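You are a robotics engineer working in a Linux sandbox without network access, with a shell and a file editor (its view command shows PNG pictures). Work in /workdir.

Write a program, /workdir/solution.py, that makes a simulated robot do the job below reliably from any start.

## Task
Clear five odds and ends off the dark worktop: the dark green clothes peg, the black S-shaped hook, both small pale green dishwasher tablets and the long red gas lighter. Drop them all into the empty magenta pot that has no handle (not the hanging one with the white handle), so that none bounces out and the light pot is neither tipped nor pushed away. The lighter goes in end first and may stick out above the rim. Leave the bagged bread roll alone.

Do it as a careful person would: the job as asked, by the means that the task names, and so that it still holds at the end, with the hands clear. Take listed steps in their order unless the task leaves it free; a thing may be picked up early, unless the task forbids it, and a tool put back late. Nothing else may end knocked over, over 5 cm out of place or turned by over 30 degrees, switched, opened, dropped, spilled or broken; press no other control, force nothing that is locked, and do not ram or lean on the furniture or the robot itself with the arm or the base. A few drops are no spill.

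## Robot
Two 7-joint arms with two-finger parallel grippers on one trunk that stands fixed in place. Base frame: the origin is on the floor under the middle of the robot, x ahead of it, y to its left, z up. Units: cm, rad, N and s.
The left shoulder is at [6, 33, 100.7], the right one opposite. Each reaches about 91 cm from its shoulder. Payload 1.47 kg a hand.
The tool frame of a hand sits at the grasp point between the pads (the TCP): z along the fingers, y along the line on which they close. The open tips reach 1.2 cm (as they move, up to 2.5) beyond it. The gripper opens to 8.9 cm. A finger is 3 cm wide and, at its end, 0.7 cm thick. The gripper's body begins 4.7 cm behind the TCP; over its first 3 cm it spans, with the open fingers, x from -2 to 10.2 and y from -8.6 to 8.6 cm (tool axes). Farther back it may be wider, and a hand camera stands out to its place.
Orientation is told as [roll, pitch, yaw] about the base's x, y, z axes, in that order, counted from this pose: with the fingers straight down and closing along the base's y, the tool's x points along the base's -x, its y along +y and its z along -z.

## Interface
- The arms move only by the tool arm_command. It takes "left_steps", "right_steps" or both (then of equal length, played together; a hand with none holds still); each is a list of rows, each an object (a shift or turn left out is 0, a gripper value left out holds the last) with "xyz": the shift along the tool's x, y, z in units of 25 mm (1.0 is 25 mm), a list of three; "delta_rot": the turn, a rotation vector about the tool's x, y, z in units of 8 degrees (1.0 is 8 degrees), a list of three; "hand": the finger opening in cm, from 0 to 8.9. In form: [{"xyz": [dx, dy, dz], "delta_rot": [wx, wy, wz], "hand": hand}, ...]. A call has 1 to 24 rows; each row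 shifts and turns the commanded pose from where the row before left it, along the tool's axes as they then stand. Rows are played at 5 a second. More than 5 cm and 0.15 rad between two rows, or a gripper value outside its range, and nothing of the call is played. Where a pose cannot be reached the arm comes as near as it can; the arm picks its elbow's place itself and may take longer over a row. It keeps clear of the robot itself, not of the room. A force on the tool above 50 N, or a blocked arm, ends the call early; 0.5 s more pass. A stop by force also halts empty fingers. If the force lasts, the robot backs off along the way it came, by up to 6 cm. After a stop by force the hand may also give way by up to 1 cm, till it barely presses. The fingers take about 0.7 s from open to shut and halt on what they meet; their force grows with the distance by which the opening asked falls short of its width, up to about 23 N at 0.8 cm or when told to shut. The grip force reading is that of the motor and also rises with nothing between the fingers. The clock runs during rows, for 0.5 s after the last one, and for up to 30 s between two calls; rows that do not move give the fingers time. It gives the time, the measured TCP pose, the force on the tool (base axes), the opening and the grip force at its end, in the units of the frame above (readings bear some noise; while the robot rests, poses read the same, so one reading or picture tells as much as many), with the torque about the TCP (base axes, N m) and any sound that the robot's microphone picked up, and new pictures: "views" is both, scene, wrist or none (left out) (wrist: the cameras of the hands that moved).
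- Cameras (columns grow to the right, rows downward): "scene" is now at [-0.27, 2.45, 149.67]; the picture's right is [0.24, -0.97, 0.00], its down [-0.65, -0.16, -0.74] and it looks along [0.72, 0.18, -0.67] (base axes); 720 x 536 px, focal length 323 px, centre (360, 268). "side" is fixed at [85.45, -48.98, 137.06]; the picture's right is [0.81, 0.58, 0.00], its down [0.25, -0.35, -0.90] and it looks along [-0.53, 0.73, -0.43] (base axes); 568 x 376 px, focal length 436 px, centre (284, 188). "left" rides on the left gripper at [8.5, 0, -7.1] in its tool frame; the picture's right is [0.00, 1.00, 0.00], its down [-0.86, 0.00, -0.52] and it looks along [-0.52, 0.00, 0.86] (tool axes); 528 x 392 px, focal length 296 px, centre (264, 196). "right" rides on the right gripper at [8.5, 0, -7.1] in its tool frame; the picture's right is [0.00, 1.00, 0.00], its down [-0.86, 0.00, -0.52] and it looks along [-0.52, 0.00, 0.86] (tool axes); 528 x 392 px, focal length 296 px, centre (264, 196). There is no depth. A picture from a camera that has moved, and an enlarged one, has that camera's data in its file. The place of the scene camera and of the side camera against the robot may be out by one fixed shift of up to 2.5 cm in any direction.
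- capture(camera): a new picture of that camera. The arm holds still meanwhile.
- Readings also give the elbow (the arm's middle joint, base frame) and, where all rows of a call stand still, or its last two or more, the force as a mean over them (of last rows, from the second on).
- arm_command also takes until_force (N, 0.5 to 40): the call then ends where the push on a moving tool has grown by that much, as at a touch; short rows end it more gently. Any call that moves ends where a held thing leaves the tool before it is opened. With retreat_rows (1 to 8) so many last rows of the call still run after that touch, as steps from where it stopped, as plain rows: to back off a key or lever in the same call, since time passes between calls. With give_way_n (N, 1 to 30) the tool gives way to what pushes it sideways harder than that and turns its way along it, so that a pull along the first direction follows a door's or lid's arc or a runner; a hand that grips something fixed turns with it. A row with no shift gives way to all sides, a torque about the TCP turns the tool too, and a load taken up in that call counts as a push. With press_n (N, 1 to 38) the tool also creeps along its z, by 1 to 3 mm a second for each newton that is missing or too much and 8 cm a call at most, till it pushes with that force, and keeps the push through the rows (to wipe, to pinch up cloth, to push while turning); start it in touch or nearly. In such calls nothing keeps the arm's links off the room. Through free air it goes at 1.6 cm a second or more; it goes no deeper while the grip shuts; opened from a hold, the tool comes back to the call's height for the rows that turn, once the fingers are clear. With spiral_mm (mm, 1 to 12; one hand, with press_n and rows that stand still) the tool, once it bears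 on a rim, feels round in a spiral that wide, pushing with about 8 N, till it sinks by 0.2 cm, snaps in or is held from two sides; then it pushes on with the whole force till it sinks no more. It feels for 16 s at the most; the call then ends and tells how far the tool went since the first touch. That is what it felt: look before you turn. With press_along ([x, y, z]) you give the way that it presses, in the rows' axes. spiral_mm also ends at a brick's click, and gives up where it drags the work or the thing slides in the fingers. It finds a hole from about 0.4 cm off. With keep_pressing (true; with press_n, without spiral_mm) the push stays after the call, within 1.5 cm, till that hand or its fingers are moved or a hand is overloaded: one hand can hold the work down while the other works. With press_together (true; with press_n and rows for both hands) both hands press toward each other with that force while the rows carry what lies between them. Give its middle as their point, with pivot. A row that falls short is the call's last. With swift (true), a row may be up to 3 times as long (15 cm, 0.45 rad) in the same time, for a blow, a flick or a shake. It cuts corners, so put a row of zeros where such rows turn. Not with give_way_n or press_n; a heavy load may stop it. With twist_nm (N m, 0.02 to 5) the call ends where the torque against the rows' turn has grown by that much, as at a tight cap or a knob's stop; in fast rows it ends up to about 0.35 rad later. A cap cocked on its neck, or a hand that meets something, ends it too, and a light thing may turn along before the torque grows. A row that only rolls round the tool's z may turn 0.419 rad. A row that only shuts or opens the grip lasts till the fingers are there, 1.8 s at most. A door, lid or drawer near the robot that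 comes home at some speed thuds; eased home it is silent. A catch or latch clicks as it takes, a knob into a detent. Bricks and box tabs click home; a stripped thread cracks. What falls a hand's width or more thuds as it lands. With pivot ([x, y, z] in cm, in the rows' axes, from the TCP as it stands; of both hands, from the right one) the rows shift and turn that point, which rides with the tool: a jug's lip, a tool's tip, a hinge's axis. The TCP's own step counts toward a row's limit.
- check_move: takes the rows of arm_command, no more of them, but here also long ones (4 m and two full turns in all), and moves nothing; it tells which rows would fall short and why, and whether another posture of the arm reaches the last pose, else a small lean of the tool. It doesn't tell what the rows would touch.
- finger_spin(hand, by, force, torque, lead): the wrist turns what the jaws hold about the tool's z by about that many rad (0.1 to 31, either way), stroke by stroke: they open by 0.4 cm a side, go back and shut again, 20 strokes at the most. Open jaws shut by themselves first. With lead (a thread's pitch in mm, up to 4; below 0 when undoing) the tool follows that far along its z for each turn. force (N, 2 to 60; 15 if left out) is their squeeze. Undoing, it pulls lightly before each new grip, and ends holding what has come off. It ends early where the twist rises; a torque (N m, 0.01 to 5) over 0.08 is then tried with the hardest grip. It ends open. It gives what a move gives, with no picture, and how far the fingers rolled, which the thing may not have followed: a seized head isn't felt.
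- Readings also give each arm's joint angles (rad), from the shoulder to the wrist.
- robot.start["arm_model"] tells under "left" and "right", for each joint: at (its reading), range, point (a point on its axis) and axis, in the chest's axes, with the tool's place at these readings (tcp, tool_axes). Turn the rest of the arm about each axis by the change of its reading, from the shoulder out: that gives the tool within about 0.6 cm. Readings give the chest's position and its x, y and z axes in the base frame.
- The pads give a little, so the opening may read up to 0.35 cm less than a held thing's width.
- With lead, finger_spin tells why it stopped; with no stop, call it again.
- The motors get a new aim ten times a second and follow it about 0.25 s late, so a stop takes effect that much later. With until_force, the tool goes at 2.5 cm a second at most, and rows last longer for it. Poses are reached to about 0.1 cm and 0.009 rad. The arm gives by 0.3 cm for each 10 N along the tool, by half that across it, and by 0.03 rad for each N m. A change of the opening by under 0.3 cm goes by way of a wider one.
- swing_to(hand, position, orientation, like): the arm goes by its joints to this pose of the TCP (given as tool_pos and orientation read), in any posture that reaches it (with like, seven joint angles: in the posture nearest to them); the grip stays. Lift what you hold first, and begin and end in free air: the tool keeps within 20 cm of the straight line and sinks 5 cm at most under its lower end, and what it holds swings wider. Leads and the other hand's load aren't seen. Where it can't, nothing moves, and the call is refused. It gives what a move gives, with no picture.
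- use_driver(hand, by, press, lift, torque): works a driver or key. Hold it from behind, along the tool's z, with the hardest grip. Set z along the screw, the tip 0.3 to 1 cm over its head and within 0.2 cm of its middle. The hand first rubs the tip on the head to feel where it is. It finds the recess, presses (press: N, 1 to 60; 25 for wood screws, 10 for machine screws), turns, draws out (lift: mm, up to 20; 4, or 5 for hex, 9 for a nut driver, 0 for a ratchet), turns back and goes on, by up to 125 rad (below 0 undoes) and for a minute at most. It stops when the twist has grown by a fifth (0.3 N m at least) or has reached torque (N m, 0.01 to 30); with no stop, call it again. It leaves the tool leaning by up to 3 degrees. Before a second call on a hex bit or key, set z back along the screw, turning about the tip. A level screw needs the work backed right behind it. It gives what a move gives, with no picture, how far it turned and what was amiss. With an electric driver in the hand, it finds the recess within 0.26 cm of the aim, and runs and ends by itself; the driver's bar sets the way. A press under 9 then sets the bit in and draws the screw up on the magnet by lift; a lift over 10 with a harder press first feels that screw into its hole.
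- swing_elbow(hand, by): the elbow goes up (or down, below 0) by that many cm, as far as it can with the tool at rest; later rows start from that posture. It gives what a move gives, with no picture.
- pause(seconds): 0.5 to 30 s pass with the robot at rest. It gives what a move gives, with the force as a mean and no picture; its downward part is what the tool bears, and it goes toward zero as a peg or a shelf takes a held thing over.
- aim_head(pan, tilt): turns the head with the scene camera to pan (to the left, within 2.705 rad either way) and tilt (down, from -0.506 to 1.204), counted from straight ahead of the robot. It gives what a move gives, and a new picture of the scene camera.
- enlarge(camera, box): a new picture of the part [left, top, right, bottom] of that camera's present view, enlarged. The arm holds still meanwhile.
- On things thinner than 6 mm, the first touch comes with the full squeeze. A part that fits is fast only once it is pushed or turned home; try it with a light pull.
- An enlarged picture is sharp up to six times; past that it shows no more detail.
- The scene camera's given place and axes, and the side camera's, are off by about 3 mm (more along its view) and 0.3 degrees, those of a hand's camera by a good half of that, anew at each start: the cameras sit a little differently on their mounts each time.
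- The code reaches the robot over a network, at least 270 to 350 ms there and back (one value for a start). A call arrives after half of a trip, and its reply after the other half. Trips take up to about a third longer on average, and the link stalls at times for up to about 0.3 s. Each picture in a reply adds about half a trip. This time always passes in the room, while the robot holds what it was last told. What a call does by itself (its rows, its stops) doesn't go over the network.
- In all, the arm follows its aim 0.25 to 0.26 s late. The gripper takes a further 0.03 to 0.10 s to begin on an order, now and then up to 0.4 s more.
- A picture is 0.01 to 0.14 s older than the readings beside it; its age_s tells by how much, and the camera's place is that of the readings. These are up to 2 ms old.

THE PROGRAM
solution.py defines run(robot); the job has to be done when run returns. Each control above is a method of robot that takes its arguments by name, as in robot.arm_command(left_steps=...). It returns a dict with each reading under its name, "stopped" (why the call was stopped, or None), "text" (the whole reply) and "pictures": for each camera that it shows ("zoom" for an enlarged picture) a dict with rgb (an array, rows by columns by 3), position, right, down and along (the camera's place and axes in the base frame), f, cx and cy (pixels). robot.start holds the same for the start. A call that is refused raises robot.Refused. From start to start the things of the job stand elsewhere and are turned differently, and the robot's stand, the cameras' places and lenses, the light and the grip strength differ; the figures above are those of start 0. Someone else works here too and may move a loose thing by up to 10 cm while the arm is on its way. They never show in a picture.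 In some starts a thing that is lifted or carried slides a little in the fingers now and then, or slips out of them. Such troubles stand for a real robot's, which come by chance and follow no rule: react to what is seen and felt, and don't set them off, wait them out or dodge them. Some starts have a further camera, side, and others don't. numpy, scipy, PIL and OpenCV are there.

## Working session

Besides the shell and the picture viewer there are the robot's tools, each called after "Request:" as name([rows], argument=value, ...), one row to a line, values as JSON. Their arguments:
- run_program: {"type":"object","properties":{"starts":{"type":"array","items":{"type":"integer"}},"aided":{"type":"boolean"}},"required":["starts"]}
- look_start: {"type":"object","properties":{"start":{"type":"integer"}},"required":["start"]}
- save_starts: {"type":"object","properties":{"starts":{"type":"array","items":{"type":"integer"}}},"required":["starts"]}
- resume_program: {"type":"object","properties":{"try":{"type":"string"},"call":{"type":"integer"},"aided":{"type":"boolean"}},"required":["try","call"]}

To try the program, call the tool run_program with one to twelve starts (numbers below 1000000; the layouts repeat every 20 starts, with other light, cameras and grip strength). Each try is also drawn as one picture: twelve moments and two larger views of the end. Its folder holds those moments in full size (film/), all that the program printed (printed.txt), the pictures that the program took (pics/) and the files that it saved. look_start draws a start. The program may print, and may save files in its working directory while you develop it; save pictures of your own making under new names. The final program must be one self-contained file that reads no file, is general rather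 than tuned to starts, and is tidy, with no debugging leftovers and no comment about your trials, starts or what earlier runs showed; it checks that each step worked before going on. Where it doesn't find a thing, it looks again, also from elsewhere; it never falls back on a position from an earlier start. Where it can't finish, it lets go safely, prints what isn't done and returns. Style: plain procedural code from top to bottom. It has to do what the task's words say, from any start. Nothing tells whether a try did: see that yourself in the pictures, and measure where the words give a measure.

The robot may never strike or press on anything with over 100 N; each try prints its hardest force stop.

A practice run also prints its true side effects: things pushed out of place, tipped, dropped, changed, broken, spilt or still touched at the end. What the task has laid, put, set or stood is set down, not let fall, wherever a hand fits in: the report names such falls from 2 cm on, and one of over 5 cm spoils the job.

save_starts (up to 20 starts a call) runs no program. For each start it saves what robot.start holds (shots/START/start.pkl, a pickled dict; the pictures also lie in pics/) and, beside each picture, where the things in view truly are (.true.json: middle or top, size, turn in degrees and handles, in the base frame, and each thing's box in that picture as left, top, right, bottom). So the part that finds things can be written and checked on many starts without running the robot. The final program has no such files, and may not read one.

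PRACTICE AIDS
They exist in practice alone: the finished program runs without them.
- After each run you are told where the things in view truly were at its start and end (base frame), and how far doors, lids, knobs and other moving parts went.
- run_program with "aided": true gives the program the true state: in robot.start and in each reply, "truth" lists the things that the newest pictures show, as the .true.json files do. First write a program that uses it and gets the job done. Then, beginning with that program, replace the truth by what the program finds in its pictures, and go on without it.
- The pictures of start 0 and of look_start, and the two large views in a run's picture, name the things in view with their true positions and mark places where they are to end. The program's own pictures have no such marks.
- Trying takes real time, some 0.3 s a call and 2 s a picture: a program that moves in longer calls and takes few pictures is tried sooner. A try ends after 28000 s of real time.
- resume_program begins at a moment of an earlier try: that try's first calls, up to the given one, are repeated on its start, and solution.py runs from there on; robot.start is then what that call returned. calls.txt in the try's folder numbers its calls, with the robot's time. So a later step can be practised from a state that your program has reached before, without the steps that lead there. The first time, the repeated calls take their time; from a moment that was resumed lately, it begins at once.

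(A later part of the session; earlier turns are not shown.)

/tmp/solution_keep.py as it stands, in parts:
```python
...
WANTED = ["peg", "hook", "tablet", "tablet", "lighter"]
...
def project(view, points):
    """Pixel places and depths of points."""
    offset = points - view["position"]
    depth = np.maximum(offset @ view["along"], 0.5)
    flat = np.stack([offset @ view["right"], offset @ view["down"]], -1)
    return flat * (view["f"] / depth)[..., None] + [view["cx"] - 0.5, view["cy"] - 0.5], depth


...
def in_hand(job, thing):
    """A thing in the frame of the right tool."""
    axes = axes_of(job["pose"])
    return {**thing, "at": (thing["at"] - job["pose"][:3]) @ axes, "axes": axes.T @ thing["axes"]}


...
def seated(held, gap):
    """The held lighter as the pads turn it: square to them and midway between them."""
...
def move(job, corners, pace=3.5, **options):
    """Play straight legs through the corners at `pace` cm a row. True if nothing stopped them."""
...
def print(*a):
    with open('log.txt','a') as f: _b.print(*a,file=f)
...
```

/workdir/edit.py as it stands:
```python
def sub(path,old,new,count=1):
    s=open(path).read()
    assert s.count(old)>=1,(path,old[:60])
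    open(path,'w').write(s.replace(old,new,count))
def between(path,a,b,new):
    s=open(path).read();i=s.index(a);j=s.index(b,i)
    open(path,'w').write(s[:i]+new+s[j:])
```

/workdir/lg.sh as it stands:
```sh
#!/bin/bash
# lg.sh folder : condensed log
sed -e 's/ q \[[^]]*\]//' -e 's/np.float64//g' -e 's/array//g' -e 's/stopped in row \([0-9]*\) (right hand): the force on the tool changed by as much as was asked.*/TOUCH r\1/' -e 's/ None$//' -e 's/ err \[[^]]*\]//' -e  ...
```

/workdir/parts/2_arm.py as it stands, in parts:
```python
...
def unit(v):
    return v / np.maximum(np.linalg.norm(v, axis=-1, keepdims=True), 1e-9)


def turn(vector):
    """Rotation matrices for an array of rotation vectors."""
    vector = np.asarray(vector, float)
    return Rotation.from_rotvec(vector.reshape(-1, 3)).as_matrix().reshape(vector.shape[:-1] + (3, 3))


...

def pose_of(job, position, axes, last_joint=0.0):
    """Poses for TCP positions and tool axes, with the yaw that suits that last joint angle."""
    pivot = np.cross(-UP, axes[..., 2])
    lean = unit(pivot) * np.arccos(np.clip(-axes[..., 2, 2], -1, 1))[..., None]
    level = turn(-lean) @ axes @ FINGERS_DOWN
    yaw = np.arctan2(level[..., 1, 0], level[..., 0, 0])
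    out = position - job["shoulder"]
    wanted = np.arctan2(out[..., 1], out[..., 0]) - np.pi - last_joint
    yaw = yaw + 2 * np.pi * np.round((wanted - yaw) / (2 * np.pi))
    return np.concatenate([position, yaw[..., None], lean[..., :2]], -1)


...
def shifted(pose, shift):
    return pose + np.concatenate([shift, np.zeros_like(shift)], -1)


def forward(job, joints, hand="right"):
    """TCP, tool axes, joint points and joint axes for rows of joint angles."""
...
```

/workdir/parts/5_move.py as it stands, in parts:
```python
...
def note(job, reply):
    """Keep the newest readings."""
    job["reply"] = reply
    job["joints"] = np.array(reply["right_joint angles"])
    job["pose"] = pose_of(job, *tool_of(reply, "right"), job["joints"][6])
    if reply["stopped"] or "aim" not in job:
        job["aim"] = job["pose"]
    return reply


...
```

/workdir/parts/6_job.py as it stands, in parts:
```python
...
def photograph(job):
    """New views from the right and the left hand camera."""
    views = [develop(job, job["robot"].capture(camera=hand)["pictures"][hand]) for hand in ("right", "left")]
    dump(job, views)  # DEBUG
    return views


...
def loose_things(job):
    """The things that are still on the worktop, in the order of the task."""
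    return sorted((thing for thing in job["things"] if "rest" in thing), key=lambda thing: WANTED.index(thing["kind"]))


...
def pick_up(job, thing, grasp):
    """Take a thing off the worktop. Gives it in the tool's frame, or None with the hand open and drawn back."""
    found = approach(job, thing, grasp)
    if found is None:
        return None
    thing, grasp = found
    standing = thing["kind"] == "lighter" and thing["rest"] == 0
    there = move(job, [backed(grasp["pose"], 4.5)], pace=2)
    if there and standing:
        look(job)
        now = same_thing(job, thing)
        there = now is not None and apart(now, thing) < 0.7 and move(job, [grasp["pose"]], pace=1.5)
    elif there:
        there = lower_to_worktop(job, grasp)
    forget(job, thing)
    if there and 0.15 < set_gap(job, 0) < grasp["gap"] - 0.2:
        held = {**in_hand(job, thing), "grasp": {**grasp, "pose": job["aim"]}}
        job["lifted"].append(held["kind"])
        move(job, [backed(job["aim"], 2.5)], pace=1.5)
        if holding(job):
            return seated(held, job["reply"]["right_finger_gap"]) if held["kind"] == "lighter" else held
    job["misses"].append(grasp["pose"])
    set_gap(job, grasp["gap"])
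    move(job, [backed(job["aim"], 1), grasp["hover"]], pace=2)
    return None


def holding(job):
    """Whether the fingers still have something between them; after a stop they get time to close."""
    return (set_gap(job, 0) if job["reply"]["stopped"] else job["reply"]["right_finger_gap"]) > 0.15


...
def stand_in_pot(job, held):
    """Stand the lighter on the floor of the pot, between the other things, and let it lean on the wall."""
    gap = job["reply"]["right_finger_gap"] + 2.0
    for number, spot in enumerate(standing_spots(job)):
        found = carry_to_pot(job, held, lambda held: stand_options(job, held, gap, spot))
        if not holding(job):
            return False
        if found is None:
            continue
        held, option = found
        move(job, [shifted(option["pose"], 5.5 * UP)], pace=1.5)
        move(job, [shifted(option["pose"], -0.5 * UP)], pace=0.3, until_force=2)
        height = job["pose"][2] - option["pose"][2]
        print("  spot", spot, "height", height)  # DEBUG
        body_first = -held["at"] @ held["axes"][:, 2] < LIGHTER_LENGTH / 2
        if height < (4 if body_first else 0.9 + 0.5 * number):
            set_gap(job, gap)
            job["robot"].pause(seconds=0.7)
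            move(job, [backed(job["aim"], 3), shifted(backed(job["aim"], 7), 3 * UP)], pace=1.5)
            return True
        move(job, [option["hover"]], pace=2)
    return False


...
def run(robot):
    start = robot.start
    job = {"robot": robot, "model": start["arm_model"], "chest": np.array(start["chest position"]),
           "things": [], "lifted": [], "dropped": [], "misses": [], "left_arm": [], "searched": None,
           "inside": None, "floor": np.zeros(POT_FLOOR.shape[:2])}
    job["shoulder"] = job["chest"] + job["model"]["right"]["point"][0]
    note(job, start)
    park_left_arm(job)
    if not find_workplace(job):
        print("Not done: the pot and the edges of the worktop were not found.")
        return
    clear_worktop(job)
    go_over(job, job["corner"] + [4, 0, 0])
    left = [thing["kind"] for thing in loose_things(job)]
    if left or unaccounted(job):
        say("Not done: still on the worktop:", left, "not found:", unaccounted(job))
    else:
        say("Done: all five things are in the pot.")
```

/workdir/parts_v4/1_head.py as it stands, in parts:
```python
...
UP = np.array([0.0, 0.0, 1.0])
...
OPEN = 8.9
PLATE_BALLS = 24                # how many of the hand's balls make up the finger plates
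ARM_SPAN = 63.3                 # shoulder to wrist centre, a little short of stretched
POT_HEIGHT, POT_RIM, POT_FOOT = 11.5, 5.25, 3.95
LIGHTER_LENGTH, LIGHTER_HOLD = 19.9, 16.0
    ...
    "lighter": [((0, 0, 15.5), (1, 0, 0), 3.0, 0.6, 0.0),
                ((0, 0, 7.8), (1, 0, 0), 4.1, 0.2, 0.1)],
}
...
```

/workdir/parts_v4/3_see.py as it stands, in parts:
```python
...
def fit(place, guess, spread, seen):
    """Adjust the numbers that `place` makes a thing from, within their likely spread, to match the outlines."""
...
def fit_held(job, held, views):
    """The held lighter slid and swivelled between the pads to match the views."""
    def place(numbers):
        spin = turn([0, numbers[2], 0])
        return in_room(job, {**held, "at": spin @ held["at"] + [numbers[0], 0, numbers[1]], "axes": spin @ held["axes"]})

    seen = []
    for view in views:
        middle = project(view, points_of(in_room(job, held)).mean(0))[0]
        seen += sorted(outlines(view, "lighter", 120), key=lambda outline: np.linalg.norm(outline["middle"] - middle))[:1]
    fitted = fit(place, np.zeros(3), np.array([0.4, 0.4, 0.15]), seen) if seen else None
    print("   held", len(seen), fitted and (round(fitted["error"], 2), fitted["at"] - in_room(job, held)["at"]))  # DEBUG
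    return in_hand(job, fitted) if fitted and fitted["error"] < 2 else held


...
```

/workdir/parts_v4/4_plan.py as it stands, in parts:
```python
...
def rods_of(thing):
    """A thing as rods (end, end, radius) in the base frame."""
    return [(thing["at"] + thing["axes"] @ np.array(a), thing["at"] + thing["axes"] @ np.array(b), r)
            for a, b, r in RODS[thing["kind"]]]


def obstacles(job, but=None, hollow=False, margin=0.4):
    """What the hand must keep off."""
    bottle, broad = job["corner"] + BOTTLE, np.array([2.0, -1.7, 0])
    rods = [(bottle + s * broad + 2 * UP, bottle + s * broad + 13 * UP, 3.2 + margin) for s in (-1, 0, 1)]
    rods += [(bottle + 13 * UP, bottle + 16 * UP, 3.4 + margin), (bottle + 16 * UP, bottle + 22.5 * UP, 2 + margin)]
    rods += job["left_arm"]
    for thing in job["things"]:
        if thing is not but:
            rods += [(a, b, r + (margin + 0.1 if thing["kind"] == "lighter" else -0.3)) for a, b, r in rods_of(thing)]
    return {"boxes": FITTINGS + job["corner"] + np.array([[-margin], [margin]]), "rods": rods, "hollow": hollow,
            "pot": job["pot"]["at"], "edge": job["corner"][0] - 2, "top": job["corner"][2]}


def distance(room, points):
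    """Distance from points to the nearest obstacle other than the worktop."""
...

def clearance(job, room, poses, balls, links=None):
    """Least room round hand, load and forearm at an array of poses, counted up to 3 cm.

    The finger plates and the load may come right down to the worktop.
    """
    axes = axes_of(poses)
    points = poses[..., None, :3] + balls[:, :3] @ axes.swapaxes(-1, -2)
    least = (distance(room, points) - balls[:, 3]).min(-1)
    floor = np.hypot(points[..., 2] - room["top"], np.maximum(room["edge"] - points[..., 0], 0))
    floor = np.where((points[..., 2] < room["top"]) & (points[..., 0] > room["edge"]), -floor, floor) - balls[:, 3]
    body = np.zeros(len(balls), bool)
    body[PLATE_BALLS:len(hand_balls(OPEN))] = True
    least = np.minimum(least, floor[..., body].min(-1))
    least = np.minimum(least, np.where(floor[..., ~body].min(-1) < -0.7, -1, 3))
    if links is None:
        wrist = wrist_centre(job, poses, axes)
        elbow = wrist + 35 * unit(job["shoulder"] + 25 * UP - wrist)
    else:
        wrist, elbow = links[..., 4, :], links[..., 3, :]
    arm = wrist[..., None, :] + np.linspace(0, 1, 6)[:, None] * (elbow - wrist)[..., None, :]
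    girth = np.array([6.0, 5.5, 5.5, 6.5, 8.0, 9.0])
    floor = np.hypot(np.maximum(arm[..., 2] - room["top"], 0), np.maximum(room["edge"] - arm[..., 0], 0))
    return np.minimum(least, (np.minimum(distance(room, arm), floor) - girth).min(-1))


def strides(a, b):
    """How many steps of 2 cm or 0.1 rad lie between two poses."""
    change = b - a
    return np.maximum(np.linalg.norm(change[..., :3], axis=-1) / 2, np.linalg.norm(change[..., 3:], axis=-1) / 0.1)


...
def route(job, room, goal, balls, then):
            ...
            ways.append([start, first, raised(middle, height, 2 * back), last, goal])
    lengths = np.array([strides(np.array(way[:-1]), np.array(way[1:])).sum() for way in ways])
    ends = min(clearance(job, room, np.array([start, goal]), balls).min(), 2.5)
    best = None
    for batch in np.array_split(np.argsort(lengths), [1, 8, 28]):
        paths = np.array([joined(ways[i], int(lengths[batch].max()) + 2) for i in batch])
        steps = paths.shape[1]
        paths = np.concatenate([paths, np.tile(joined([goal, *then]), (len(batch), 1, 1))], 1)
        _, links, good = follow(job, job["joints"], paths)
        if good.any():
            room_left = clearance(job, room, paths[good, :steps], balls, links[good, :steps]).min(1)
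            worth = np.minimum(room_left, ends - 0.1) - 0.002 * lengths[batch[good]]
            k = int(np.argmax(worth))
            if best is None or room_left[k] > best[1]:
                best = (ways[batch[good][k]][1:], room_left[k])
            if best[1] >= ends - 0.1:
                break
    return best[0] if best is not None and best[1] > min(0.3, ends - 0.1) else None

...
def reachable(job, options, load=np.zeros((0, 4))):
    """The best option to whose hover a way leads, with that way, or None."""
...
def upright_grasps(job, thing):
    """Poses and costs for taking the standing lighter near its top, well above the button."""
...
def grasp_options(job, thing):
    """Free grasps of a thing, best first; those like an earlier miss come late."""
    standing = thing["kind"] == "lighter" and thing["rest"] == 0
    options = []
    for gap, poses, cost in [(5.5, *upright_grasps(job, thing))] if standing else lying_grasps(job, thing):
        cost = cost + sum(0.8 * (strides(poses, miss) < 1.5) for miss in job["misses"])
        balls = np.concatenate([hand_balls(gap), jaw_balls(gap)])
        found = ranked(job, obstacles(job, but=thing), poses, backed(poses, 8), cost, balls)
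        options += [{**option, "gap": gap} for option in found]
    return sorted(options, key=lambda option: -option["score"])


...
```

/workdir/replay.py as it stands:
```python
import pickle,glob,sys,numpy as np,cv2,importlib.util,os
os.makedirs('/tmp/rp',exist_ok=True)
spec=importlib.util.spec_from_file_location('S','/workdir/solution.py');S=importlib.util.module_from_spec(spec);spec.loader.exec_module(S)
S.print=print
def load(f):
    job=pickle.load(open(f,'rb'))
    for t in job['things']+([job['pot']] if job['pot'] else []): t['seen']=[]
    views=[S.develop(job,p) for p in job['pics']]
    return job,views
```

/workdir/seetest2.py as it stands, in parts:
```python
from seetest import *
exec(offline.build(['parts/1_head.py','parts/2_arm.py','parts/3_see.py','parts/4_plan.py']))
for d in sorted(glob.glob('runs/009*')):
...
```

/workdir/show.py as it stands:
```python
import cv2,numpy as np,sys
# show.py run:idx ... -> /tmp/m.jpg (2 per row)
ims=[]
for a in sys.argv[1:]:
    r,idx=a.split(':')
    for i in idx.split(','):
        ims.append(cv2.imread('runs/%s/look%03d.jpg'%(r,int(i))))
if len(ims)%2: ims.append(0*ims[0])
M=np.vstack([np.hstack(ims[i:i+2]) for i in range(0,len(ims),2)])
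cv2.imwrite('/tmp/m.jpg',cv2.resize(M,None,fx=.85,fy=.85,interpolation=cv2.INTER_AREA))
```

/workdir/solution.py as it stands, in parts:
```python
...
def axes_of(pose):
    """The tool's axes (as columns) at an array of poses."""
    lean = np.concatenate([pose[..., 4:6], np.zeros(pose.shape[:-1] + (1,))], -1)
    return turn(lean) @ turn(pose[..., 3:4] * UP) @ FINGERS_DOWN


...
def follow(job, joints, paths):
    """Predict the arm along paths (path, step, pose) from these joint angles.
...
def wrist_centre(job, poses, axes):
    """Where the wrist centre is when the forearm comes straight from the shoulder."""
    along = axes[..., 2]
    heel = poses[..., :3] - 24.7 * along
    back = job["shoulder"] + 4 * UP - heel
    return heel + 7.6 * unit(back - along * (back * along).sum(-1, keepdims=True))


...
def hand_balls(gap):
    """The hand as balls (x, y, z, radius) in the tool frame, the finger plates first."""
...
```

View /tmp/m.jpg

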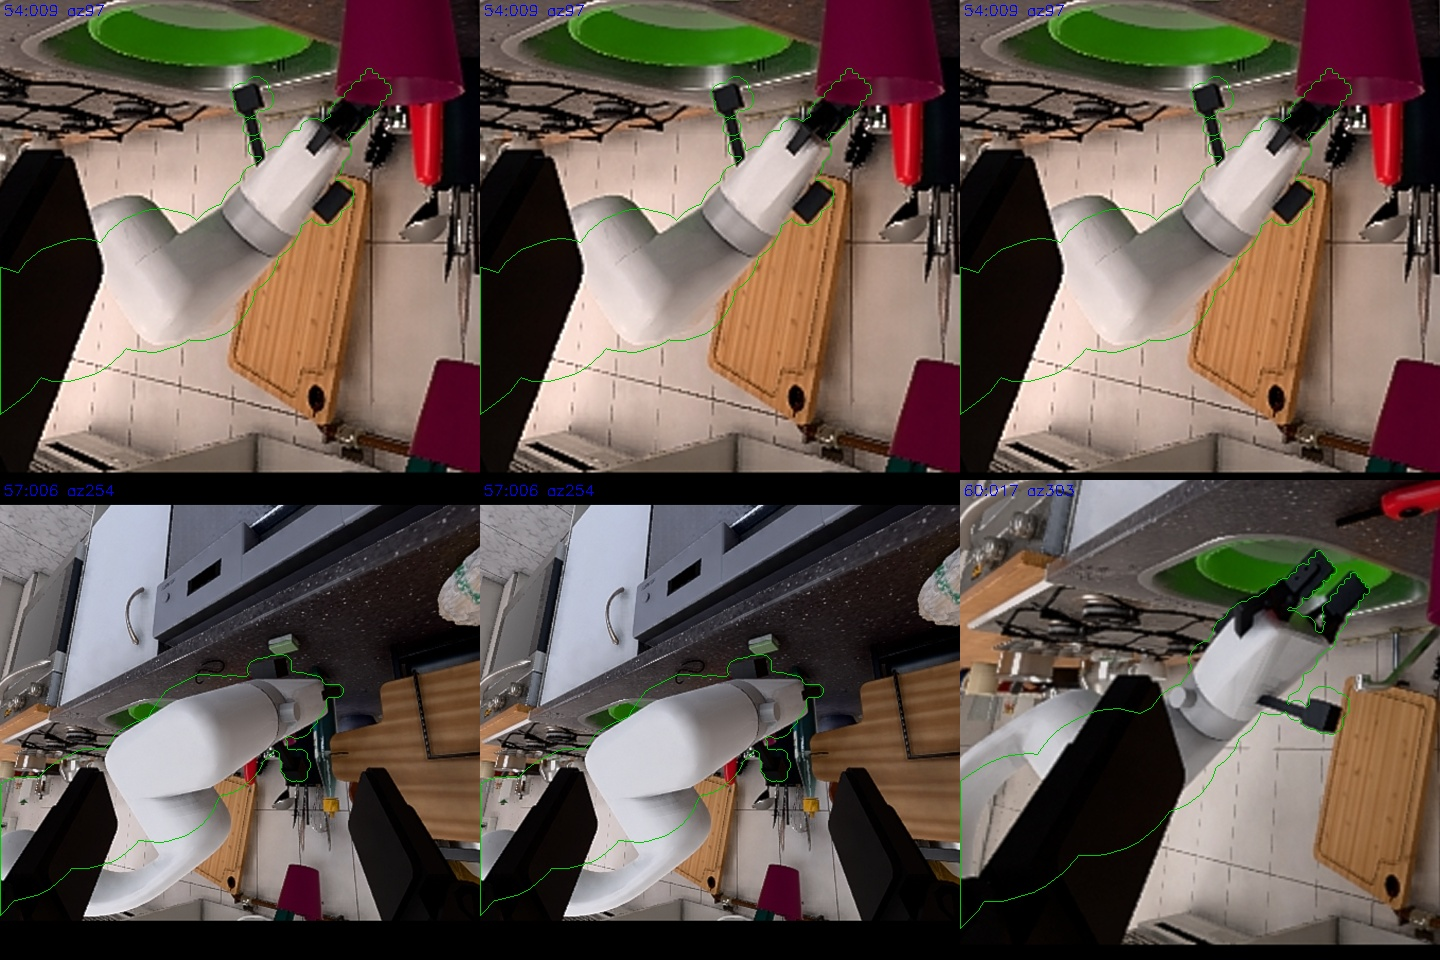

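```bash
cd /workdir && cat > /tmp/g4.py <<'E'
import sys;sys.path.insert(0,'/workdir')
from replay import *
BALLS=np.array(eval(sys.argv[1]))
C=[]
for f in sorted(glob.glob('runs/01[1-5]_*/look*.pkl')):
    job=pickle.load(open(f,'rb'));v={k:np.asarray(x) for k,x in job['pics'][1].items()}
    _,_,L,H=S.forward(job,job['joints'][None]);L,H=L[0],H[0]
    u=S.unit(L[3]-L[4]);c,_=S.project(v,L[4]+8*u)
    see=S.unit(v['position']-L[4])
    if 90<c[0]<460 and 70<c[1]<330: C.append((see@H[5],see@u,f,v,L,H,c))
print(len(C));print(np.round(L,1),np.round(H,2),np.linalg.norm(np.diff(L,axis=0),axis=1).round(1))
C.sort(key=lambda c:c[0]);C=[C[int(i)] for i in np.linspace(0,len(C)-1,5)]
st=pickle.load(open(sorted(glob.glob('shots/*/start.pkl'))[0],'rb'))
job['model']=st['arm_model'];job['chest']=np.array(st['chest position'])
_,_,L,H=S.forward(job,np.array([st['right_joint angles']]))
C.append((0,0,'side',{k:np.asarray(x) for k,x in st['pictures']['side' if 'side' in st['pictures'] else 'scene'].items()},L[0],H[0],0))
ims=[]
sph=np.random.default_rng(0).normal(size=(300,3));sph/=np.linalg.norm(sph,axis=1)[:,None]
for sh,su,f,v,L,H,_ in C:
    u=S.unit(L[3]-L[4]);P=L[4]+BALLS[:,:1]*u+BALLS[:,1:2]*H[5]
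    c,dd=S.project(v,L[4]+8*u);k=220/(24*v['f']/dd)
    im=(255*(v['rgb'][:,:,::-1]/255)**1.3).astype('u1')
    a=cv2.warpAffine(im,np.array([[k,0,220-k*c[0]],[0,k,220-k*c[1]]]),(440,440),flags=cv2.INTER_CUBIC)
    for p,r in zip(P,BALLS[:,2]):
        q=np.clip(k*(S.project(v,p+r*sph)[0]-c)+220,-3000,3000);cv2.polylines(a,[cv2.convexHull(np.round(q).astype('i4'))],True,(0,200,0),1)
    q=np.round(k*(S.project(v,np.array([L[4],L[4]+10*H[5],L[4]+20*u]))[0]-c)+220).astype(int)
    cv2.line(a,tuple(q[0]),tuple(q[1]),(0,0,255),2);cv2.line(a,tuple(q[0]),tuple(q[2]),(255,0,0),2)
    cv2.putText(a,f'{f[14:16]}:{f[-7:-4]} h{sh:.2f} u{su:.2f}',(3,15),0,.5,(255,0,0),1);ims.append(a)
cv2.imwrite('/tmp/m.jpg',np.vstack([np.hstack(ims[:3]),np.hstack(ims[3:])]))
E
python3 /tmp/g4.py "[(0,0,5),(0,5,4.5),(0,-5,4.5),(28,0,6.5)]"
```

```text
6
[[  6.  -33.  100.7]
 [  6.  -33.  100.7]
 [ 16.7 -27.5 127.4]
 [ 20.6 -24.6 125.3]
 [ 49.3  -4.7 128.8]
 [ 49.3  -4.7 128.8]
 [ 58.7   1.9 124.4]] [[ 0.    0.    1.  ]
 [-0.46  0.89  0.  ]
 [ 0.37  0.19  0.91]
 [-0.57  0.82  0.06]
 [ 0.81  0.58 -0.12]
 [-0.58  0.81 -0.03]
 [ 0.43  0.28 -0.86]] [ 0.  29.3  5.2 35.1  0.  12.3]
```

View /tmp/m.jpg

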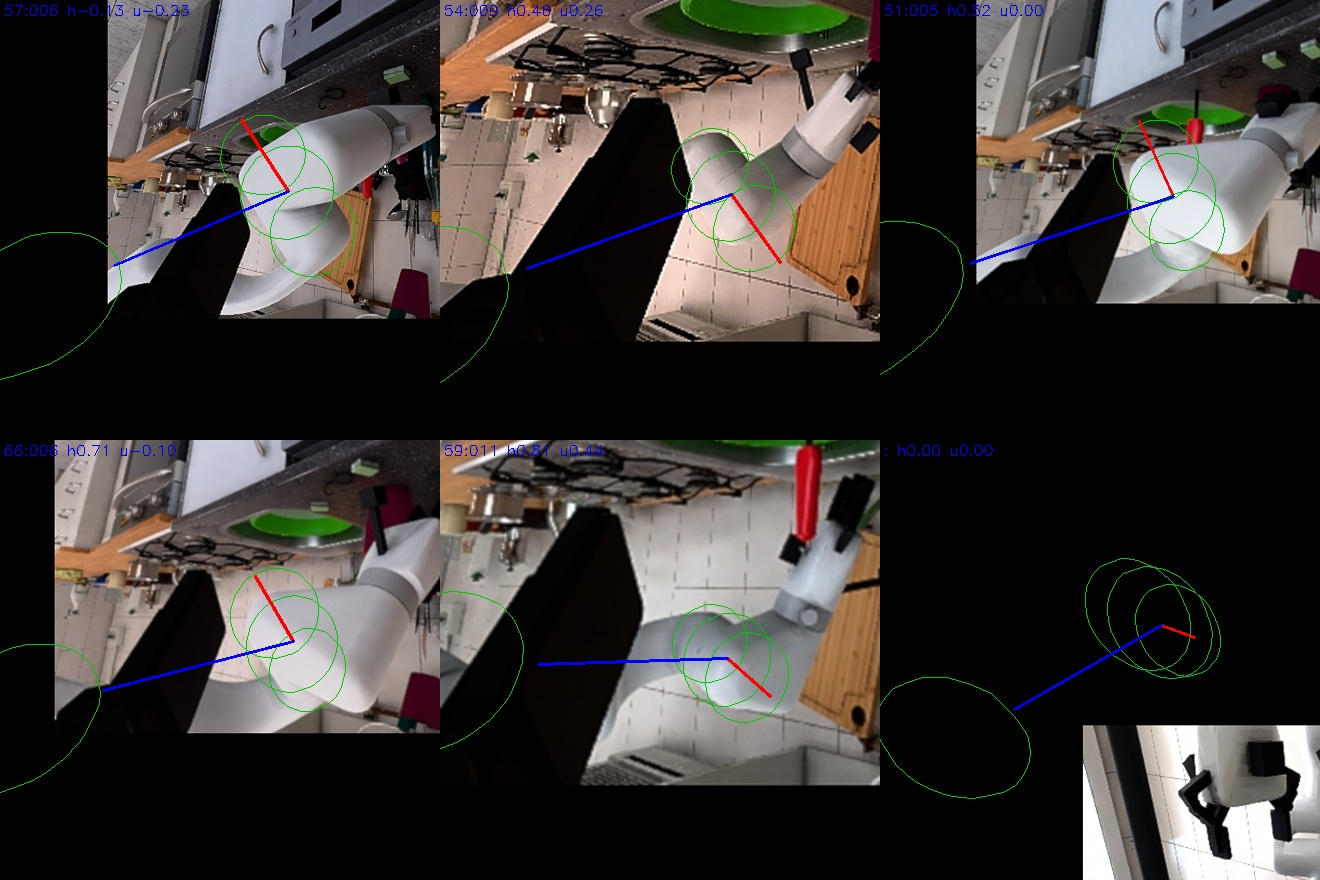

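```bash
cd /workdir && cat > /tmp/e.py <<'E'
from edit import *
sub('parts/1_head.py','''POT_HEIGHT, POT_RIM''','''# The forearm as balls: share of the way from the wrist to the elbow, bow to the side, radius.
FOREARM = np.array([[0, 0, 5.8], [0, 4.5, 5], [0.15, 7, 4], [0.3, 7, 4], [0.45, 3.5, 5.5], [0.6, 0, 6.5], [0.8, 0, 8], [1, 0, 9]])
POT_HEIGHT, POT_RIM''')
sub('parts/1_head.py','((0, 0, 7.8), (1, 0, 0), 4.1, 0.2, 0.1)','((0, 0, 9.0), (1, 0, 0), 4.2, 0.2, 0.1)')
p='parts/4_plan.py'
between(p,'def clearance(','def strides','''def arm_clearance(job, room, poses, links=None):
    """Least room round the forearm at an array of poses; without its joint points their places are guessed."""
    axes = axes_of(poses)
    if links is None:
        wrist = wrist_centre(job, poses, axes)
        elbow = wrist + 35 * unit(job["shoulder"] + 25 * UP - wrist)
    else:
        wrist, elbow = links[..., 4, :], links[..., 3, :]
    bow = unit(np.cross(axes[..., 2], poses[..., :3] - wrist))
    arm = wrist[..., None, :] + FOREARM[:, :2] @ np.stack([elbow - wrist, bow], -2)
    floor = np.hypot(np.maximum(arm[..., 2] - room["top"], 0), np.maximum(room["edge"] - arm[..., 0], 0))
    return (np.minimum(distance(room, arm), floor) - FOREARM[:, 2]).min(-1)


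def clearance(job, room, poses, balls, links=None):
    """Least room round hand, load and forearm at an array of poses, counted up to 3 cm.

    The finger plates and the load may come right down to the worktop.
    """
    points = poses[..., None, :3] + balls[:, :3] @ axes_of(poses).swapaxes(-1, -2)
    least = (distance(room, points) - balls[:, 3]).min(-1)
    floor = np.hypot(points[..., 2] - room["top"], np.maximum(room["edge"] - points[..., 0], 0))
    floor = np.where((points[..., 2] < room["top"]) & (points[..., 0] > room["edge"]), -floor, floor) - balls[:, 3]
    body = np.zeros(len(balls), bool)
    body[PLATE_BALLS:len(hand_balls(OPEN))] = True
    least = np.minimum(least, floor[..., body].min(-1))
    least = np.minimum(least, np.where(floor[..., ~body].min(-1) < -0.7, -1, 3))
    return np.minimum(least, arm_clearance(job, room, poses, links))


''')
sub(p,'''        _, links, good = follow(job, job["joints"], paths)
''','''        _, links, good = follow(job, job["joints"], paths)
        good &= arm_clearance(job, room, paths[:, steps:], links[:, steps:]).min(1) > 0
''')
sub(p,'''            rods += [(a, b, r + (margin + 0.1 if thing["kind"] == "lighter" else -0.3)) for a, b, r in rods_of(thing)]
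''','''            extra = -0.3 if thing["kind"] != "lighter" else 2.2 * margin if is_standing(thing) else margin
            rods += [(a, b, radius + extra) for a, b, radius in rods_of(thing)]
''')
sub(p,'''def obstacles(''','''def is_standing(thing):
    """Whether this is the lighter on its nozzle, which the least touch fells."""
    return thing["kind"] == "lighter" and thing.get("rest") == 0


def obstacles(''')
sub(p,'''    standing = thing["kind"] == "lighter" and thing["rest"] == 0
    options = []
    for gap, poses, cost in [(5.5, *upright_grasps(job, thing))] if standing else''','''    options = []
    for gap, poses, cost in [(5.5, *upright_grasps(job, thing))] if is_standing(thing) else''')
p='parts/6_job.py'
sub(p,'''    standing = thing["kind"] == "lighter" and thing["rest"] == 0
''','')
sub(p,'if there and standing:','if there and is_standing(thing):')
E
PYTHONPATH=. python3 /tmp/e.py && cp solution.py /tmp/sol_before.py && ./build.sh && python3 /tmp/g4.py "[(35*a,-b,c) for a,b,c in S.FOREARM]" >/dev/null
cat > /tmp/cov.py <<'E'
import sys,time;sys.path.insert(0,'/workdir')
from replay import *
from multiprocessing import Pool
def one(lay):
    fs=[f for f in sorted(glob.glob('runs/01[1-5]_*/look005.pkl')) if int(f.split('start')[1].split('/')[0])%20==lay]
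    if not fs: return f'{lay} none'
    job=pickle.load(open(fs[-1],'rb'));j4=pickle.load(open(fs[-1].replace('005','004'),'rb'))
    for k in('aim','pose','joints','reply'): job[k]=j4[k]
    job['misses']=[];out=[]
    while job['things']:
        t0=time.time();g=None
        for t in S.loose_things(job):
            g=S.reachable(job,S.grasp_options(job,t))
            if g: break
            out.append('!'+t['kind'])
        if not g: break
        out.append('%s %.1f/%.1f(%.0fs)'%(t['kind'][:3],g['clear'],np.linalg.norm(g['pose'][4:]),time.time()-t0));job['things']=[o for o in job['things'] if o is not t]
    return f'{lay} '+' '.join(out)
print('\n'.join(Pool(2).map(one,range(20))))
E
python3 /tmp/cov.py
```

```text
1394 solution.py
0 peg 1.0/0.3(2s) hoo 1.7/0.4(2s) tab 2.2/0.4(1s) tab 1.9/0.2(3s) lig 3.0/0.8(1s)
1 peg 2.0/0.0(3s) hoo 2.0/0.1(3s) tab 2.2/0.1(2s) tab 2.2/0.5(1s) lig 3.0/0.9(0s)
2 peg 1.9/0.1(1s) hoo 1.8/0.1(3s) tab 1.8/0.0(2s) tab 2.0/0.4(2s) lig 3.0/0.8(0s)
3 peg 1.2/0.1(2s) hoo 1.9/0.0(5s) tab 1.9/0.0(2s) tab 2.1/0.0(1s) lig 3.0/0.8(0s)
4 peg 1.9/0.2(2s) hoo 1.9/0.0(4s) tab 1.7/0.6(1s) tab 2.1/0.0(4s) lig 3.0/0.8(0s)
5 peg 1.8/0.6(2s) hoo 1.9/0.0(3s) tab 2.2/0.2(1s) tab 2.1/0.0(2s) lig 3.0/0.8(0s)
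6 peg 1.0/1.1(1s) hoo 1.9/0.0(4s) tab 2.2/0.1(2s) tab 2.2/0.0(2s) lig 3.0/0.8(0s)
7 peg 2.0/0.1(3s) hoo 1.9/0.0(5s) tab 2.1/0.0(3s) tab 1.9/0.2(2s) lig 3.0/0.8(1s)
8 peg 2.0/0.1(2s) hoo 1.9/0.0(3s) tab 2.2/0.2(2s) tab 1.5/0.9(2s) lig 3.0/0.8(1s)
9 peg 2.0/0.5(2s) hoo 1.9/0.5(3s) tab 2.2/0.0(2s) tab 2.2/0.1(1s) lig 3.0/0.8(0s)
10 peg 1.8/0.0(2s) hoo 1.9/0.0(4s) tab 2.2/0.2(1s) tab 2.2/0.1(2s) lig 3.0/0.8(0s)
11 peg 1.5/0.9(1s) hoo 2.0/0.1(2s) tab 2.2/0.1(1s) tab 2.2/0.2(1s) lig 3.0/0.8(0s)
12 peg 2.0/0.0(2s) hoo 1.9/0.0(4s) tab 1.8/0.4(3s) tab 2.1/0.0(4s) lig 3.0/0.8(1s)
13 peg 1.3/0.2(2s) hoo 1.9/0.5(3s) tab 1.7/0.1(1s) tab 2.1/0.0(3s) lig 3.0/0.8(0s)
14 peg 2.0/0.4(2s) hoo 2.0/0.2(3s) tab 2.1/0.0(2s) tab 2.1/0.0(1s) lig 2.1/0.8(0s)
15 peg 2.0/0.0(4s) hoo 1.9/0.0(4s) tab 1.9/0.1(1s) tab 2.0/0.1(3s) lig 3.0/0.8(0s)
16 peg 1.9/0.2(1s) hoo 1.9/0.0(4s) tab 2.1/0.0(2s) tab 1.1/0.2(1s) lig 3.0/0.8(0s)
17 peg 0.7/1.0(1s) hoo 1.9/0.0(3s) tab 2.2/0.0(2s) tab 2.2/0.2(1s) lig 3.0/0.8(0s)
18 peg 1.1/0.0(2s) hoo 1.9/0.0(4s) tab 2.1/0.0(3s) tab 2.1/0.4(1s) lig 0.8/0.9(0s)
19 peg 0.8/1.1(1s) hoo 1.9/0.0(2s) tab 0.7/1.1(1s) tab 2.3/0.2(1s) lig 3.0/0.8(0s)
```

View /tmp/m.jpg

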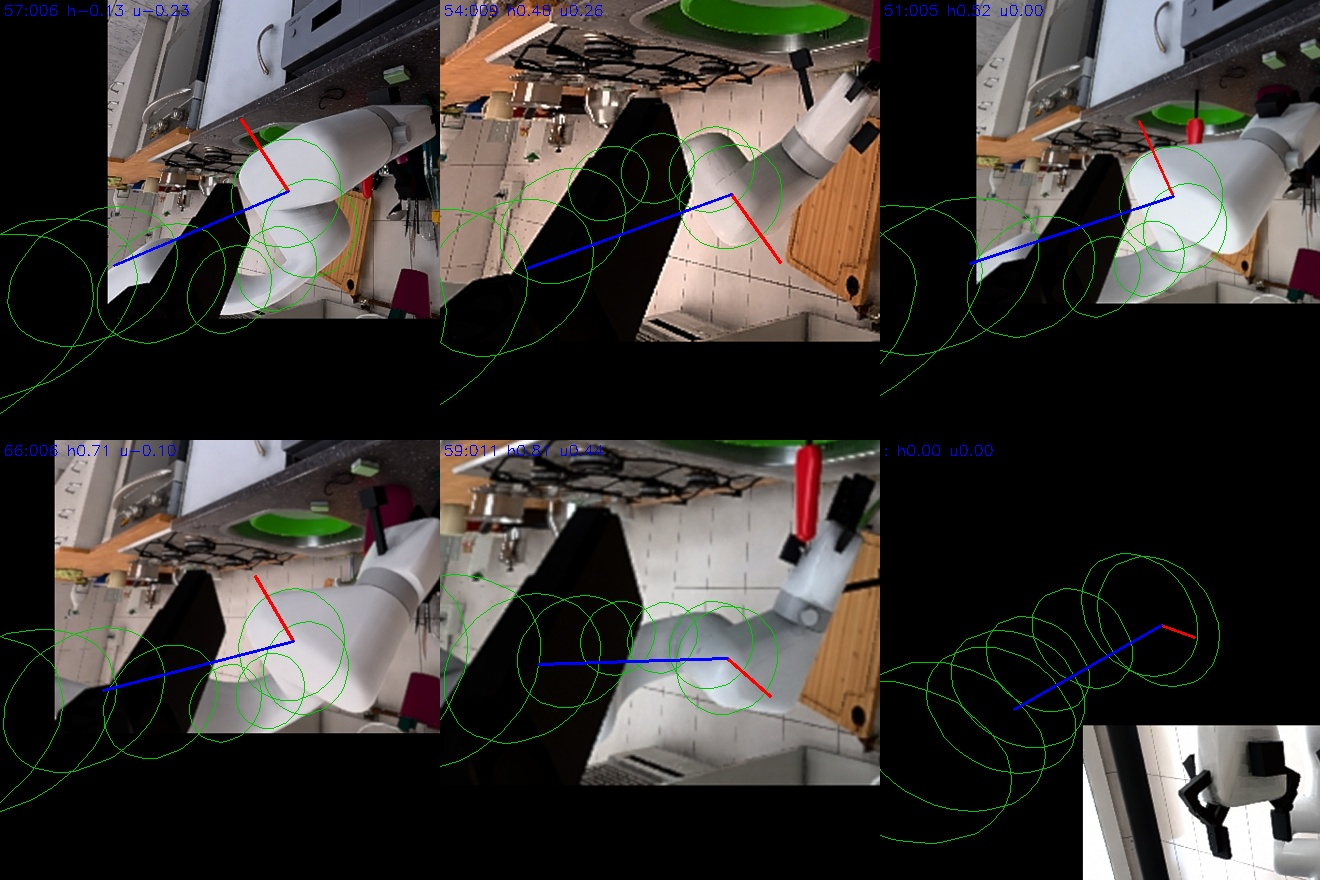

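```bash
cd /workdir && cat > /tmp/e.py <<'E'
from edit import *
p='parts/6_job.py'
sub(p,'''        move(job, [shifted(option["pose"], 5.5 * UP)], pace=1.5)
        move(job, [shifted(option["pose"], -0.5 * UP)], pace=0.3, until_force=2)
''','''        if move(job, [shifted(option["pose"], 5.5 * UP)], pace=0.5, until_force=4):
            move(job, [shifted(option["pose"], -0.5 * UP)], pace=0.3, until_force=2)
''')
sub(p,'''        if height < (4 if body_first else 0.9 + 0.5 * number):''','''        if height < (4 if body_first else 0.9 + 0.5 * number) or not holding(job):''')
p='parts/3_see.py'
sub(p,'''        spin = turn([0, numbers[2], 0])
''','''        spin = turn([*numbers[2:], 0])
''')
sub(p,'''    fitted = fit(place, np.zeros(3), np.array([0.4, 0.4, 0.15]), seen) if seen else None
''','''    by_its_edges = abs(held["axes"][1, 0]) > 0.7
    fitted = fit(place, np.zeros(4), np.array([0.4, 0.4, 0.15 if by_its_edges else 0.002, 0.15]), seen) if seen else None
''')
E
PYTHONPATH=. python3 /tmp/e.py && ./build.sh && cat > /tmp/k.py <<'E'
import sys;sys.path.insert(0,'/workdir')
from replay import *
j17=pickle.load(open('runs/015_start60/look017.pkl','rb'))
L=[t for t in j17['things'] if t['kind']=='lighter'][0]
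j17['pose']=np.array([56.54,3.23,89.4,-1.86,.82,-.25]);held=S.seated(S.in_hand(j17,L),3.2)
for i in (18,19):
    job,views=load(f'runs/015_start60/look0{i}.pkl');held=S.fit_held(job,held,views);print(held['axes'][:,2])
m={k:j17[k] for k in ('model',)}
open('t_resume.py','w').write('''

_run=run
def run(robot):
    robot.start.setdefault("arm_model",%r)
    WANTED[:]=["lighter"]
    global loose_things,park_left_arm
    _loose=loose_things
    loose_things=lambda job:[t for t in job["things"] if "rest" in t and t["kind"]=="lighter"]
    def park_left_arm(job):
        tcp, axes, _, _ = forward(job, np.array([job["reply"]["left_joint angles"]]), "left")
        job["left_arm"] = [(tcp[0] - 4 * axes[0][:, 2], tcp[0] - 25 * axes[0][:, 2], 12.0)]
    _run(robot)
'''%(j17['model'],))
E
python3 /tmp/k.py; ./build.sh t_resume.py; sed -n 108,116p runs/015_start60/calls.txt; ./lg.sh 015_start60 | grep -B4 '== lighter' | cut -c1-120; for r in 50 54 58; do echo $r; ./lg.sh 014_start$r | grep -E -A0 'lig\* r1' | head -1 | cut -c1-200;  done
```

```text
1395 solution.py
   held 2 (np.float64(1.45), array([ 1.09,  0.54, -0.89]))
[ 0.75 -0.12  0.64]
   held 2 (np.float64(1.29), array([1.91, 0.71, 0.71]))
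[ 0.79 -0.18  0.58]
1408 solution.py
108 224.0 s arm_command
109 226.9 s arm_command
110 227.3 s capture
111 228.0 s capture
112 232.4 s arm_command
113 233.5 s arm_command
114 235.0 s arm_command
115 237.6 s arm_command
116 240.9 s arm_command
 mv t 217.9 [ 60.46 6.88 111.38 -2.51 0.32 -0.44] gap 4.86 F [-0.2, 0.3, 0.0]
 gap 8.9 8.86 0.1 [-0.7, -0.4, -0.7]
 look16 pot [63.35 9.01 86.35] True 0.58 lig* r1 [55.7 -3.8] y171 e0.49
 change 7.56
== lighter [55.69 -3.75 87.46] [56.56 3.13 89.41 -1.89 0.81 -0.27] 6.1 1.15
50
 look19 pot [68.06 8.21 86.32] True 0.54 lig* r1 [83.2 -1.2] y99 e0.83 | tab* r0 [64.3 -0.4] y143 e0.33
54
 look28 pot [57.97 4.32 86.34] True 0.49 lig* r1 [64.5 -0.1] y175 e0.28
58
 look37 pot [69.31 -4.26 86.34] True 0.82 lig* r1 [63.9 1. ] y-28 e0.67
```

Request:
resume_program(try="runs/015_start60", call=107)

```text
start 60: the program ran to its end; ended at 288 s after 40 calls; force stops 0; side effects: none; picture: runs/017_start60/film.png
truly, at the start (base frame, cm): green peg middle [57.4, 1.2, 87.2], turned -12.0 degrees; magenta pot middle [63.0, 9.0, 92.3], turned -90.0 degrees; dishwasher tablet middle [54.7, 14.7, 87.2], turned 3.0 degrees; black S-hook middle [48.9, 5.2, 87.4], turned 1.0 degrees; dishwasher tablet middle [56.2, -6.6, 87.2], turned 12.0 degrees; red gas lighter middle [49.1, -3.0, 96.5], turned 146.0 degrees; lighter's button middle [50.1, -2.2, 95.8], slid to -0.0 (shut 0.0, open 0.3); terracotta mug middle [64.7, 26.0, 108.5], turned -2.0 degrees; wooden paddle board middle [58.2, 37.5, 103.2], turned -90.0 degrees; peg's jaw middle [57.6, 1.2, 88.0], turned to -0.0 degrees (shut 0.0, open 30.0); thin wooden board middle [60.4, 42.3, 101.8], turned -90.0 degrees; small steel bowl middle [72.5, 36.3, 114.7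], turned -90.0 degrees; black and white mug middle [67.0, 37.2, 98.1], turned -102.0 degrees
truly, at the end (base frame, cm): green peg middle [63.3, 8.6, 87.5], turned 12.0 degrees; magenta pot middle [63.0, 8.6, 92.3], turned -94.0 degrees; dishwasher tablet middle [55.4, 14.8, 87.2], turned 9.0 degrees; black S-hook middle [62.6, 6.4, 88.9], turned 0.0 degrees; dishwasher tablet middle [63.1, 10.5, 88.2], turned 81.0 degrees; red gas lighter middle [61.2, 10.0, 95.0], turned -124.0 degrees; wooden paddle board middle [58.2, 37.5, 103.2], turned -90.0 degrees; bread roll in a bag middle [50.8, 43.2, 88.8]; thin wooden board middle [60.4, 42.3, 101.8], turned -90.0 degrees; terracotta mug middle [64.7, 26.0, 108.5], turned -2.0 degrees; peg's jaw middle [63.6, 7.9, 87.5], turned to -0.0 degrees (shut 0.0, open 30.0); dishwasher start button middle [43.5, -0.8, 73.0], slid to -0.0 (shut 0.0, open 0.3); dishwasher program dial middle [42.9, 39.0, 73.5], turned to 0.0 degrees (shut 0.0, open 180.0); black and white mug middle [67.0, 37.2, 98.1], turned -102.0 degrees; washing-up liquid middle [76.6, 12.4, 98.8], turned -24.0 degrees; steel plate middle [67.9, 46.8, 117.9], turned -128.0 degrees
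truly, parts that move: lighter's button slides from 0 (shut) to 3 (open) mm: -0 at the start, -0 to -0 on the way, -0 at the end; peg's jaw turns from 0 (shut) to 30 (open) degrees: -0 at the start, -0 to -0 on the way, -0 at the end; dishwasher start button slides from 0 (shut) to 3 (open) mm: -0 at the start, -0 to -0 on the way, -0 at the end; tap spout turns from 0 (shut) to 22 (open) degrees: 0 at the start, 0 to 0 on the way, 0 at the end; dishwasher program dial turns from 0 (shut) to 180 (open) degrees: 0 at the start, 0 to 0 on the way, 0 at the end
Done: all five things are in the pot.
```

```bash
cd /workdir && ./lg.sh 017_start60 | sed -n '/== lighter/,$p' | cut -c1-170; python3 show.py 017_start60:6,7,8,9
```

```text
== lighter [46.99 -1.57 88.48] [50. 6.3 89.24 -1.94 0.68 -0.26] 6.2 1.97
 gap 6.2 6.22 0.1 [0.2, -0.1, 0.4]
 mv t 229.2 [48.09 1.3 95.18 -1.94 0.68 -0.26] gap 6.22 F [-0.7, 0.7, -0.5]
 look5 pot [62.91 9.03 86.25] True 0.66 lig* r1 [46.9 -1.5] y158 e0.88 | tab* r2 [54. 13.5] y94 e0.43
 at hover (True, (0.01)) (([49.98, 6.32, 89.24, -1.94, 0.68, -0.27]), (6.2), (1.97))
 gap 6.2 6.22 0.0 [0.1, 0.5, 1.2]
 mv t 235.3 [48.04 1.33 95.18 -1.94 0.68 -0.27] gap 6.22 F [-0.7, -0.2, 0.1]
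 mv t 236.9 [48.89 3.51 92.58 -1.94 0.68 -0.27] gap 6.22 F [0.8, 0.7, 0.0]
 mv t 239.4 [49.69 5.57 90.13 -1.94 0.68 -0.27] gap 6.22 F [-1.0, 0.4, 0.0]
 mv t 242.5 [49.96 6.24 89.04 -1.94 0.68 -0.27] gap 6.22 F [0.6, -1.1, 0.0] TOUCH r11
 higher 0.23 86.5
 mv t 243.6 [49.98 6.32 89.47 -1.94 0.68 -0.27] gap 6.22 F [-0.4, 0.3, -0.8]
 gap 0 3.55 27.4 [-0.7, -1.1, 4.3]
 mv t 246.9 [49.37 4.76 91.33 -1.94 0.68 -0.27] gap 3.55 F [-0.5, 0.3, -0.3]
 mv t 253.0 [ 63.31 8.62 110.9 -0.21 -0.31 -0.82] gap 3.55 F [0.1, 0.0, -0.5]
 held 2 ((0.62), ([ 1.76, -0.84, -0.43]))
 look6 pot [62.93 9.04 86.22] True 0.69 tab* r2 [54. 13.5] y94 e0.43
 over pot True (([63.03, 8.38, 98.16, -0.47, -0.54, -0.82]), (0.4))
 mv t 256.8 [ 63.03 8.38 111.16 -0.47 -0.54 -0.82] gap 3.55 F [0.4, -0.7, -0.6]
 held 2 ((0.75), ([0.05, 0.04, 0.1 ]))
 look7 pot [62.94 9.03 86.23] True 0.89 tab* r2 [54. 13.5] y94 e0.43
 over pot True (([62.99, 8.43, 98.07, -0.48, -0.53, -0.81]), (0.41))
 mv t 259.6 [ 62.99 8.43 111.07 -0.48 -0.53 -0.81] gap 3.55 F [-0.4, -0.8, -0.6]
 mv t 263.7 [ 62.99 8.43 103.57 -0.48 -0.53 -0.81] gap 3.55 F [-0.4, 0.3, -1.0]
 mv t 268.5 [62.99 8.2 98.44 -0.48 -0.54 -0.81] gap 3.54 F [0.9, 0.6, 0.5] TOUCH r19
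 spot [ 1.5 -2.1 0.3] height 0.36645768684101654
 gap 5.55 5.47 0.1 [1.2, 0.5, 0.0]
 mv t 274.2 [ 58.17 11.4 105.38 -0.48 -0.54 -0.81] gap 5.47 F [0.0, -0.8, -0.5]
 mv t 280.0 [ 59.92 7.19 110.88 -2.37 0.26 -0.46] gap 5.47 F [1.0, 0.1, -0.4]
 mv t 281.3 [ 60.04 6.89 111.27 -2.51 0.32 -0.43] gap 5.47 F [0.0, 0.1, -0.4]
 gap 8.9 8.89 0.0 [-0.8, -0.2, 0.5]
 in pot? 0.06 [[-5.611753408190211, 4.96101554030334, 18.706998548001835], [2.032156077541643, -2.755932855826255, 2.0327862659954974]]
 look8 pot [62.96 8.77 86.21] True 1.05 lig* rNone [57.4 13.7] y-123 e0.06 | tab* r2 [56. 14.2] y-47 e0.63
 change 28.215
 mv t 287.6 [ 45.14 -12.02 111.42 -2.65 0.26 -0.48] gap 8.89 F [0.2, 0.7, 0.2][ WARN:0@0.038] global loadsave.cpp:275 findDecoder imread_('runs/017_start60/look009.jpg'): can't open/read file: check file path/integrity
Traceback (most recent call last):
  File "/workdir/show.py", line 9, in <module>
    M=np.vstack([np.hstack(ims[i:i+2]) for i in range(0,len(ims),2)])
                 ~~~~~~~~~^^^^^^^^^^^^
ValueError: all the input arrays must have same number of dimensions, but the array at index 0 has 3 dimension(s) and the array at index 1 has 1 dimension(s)
```

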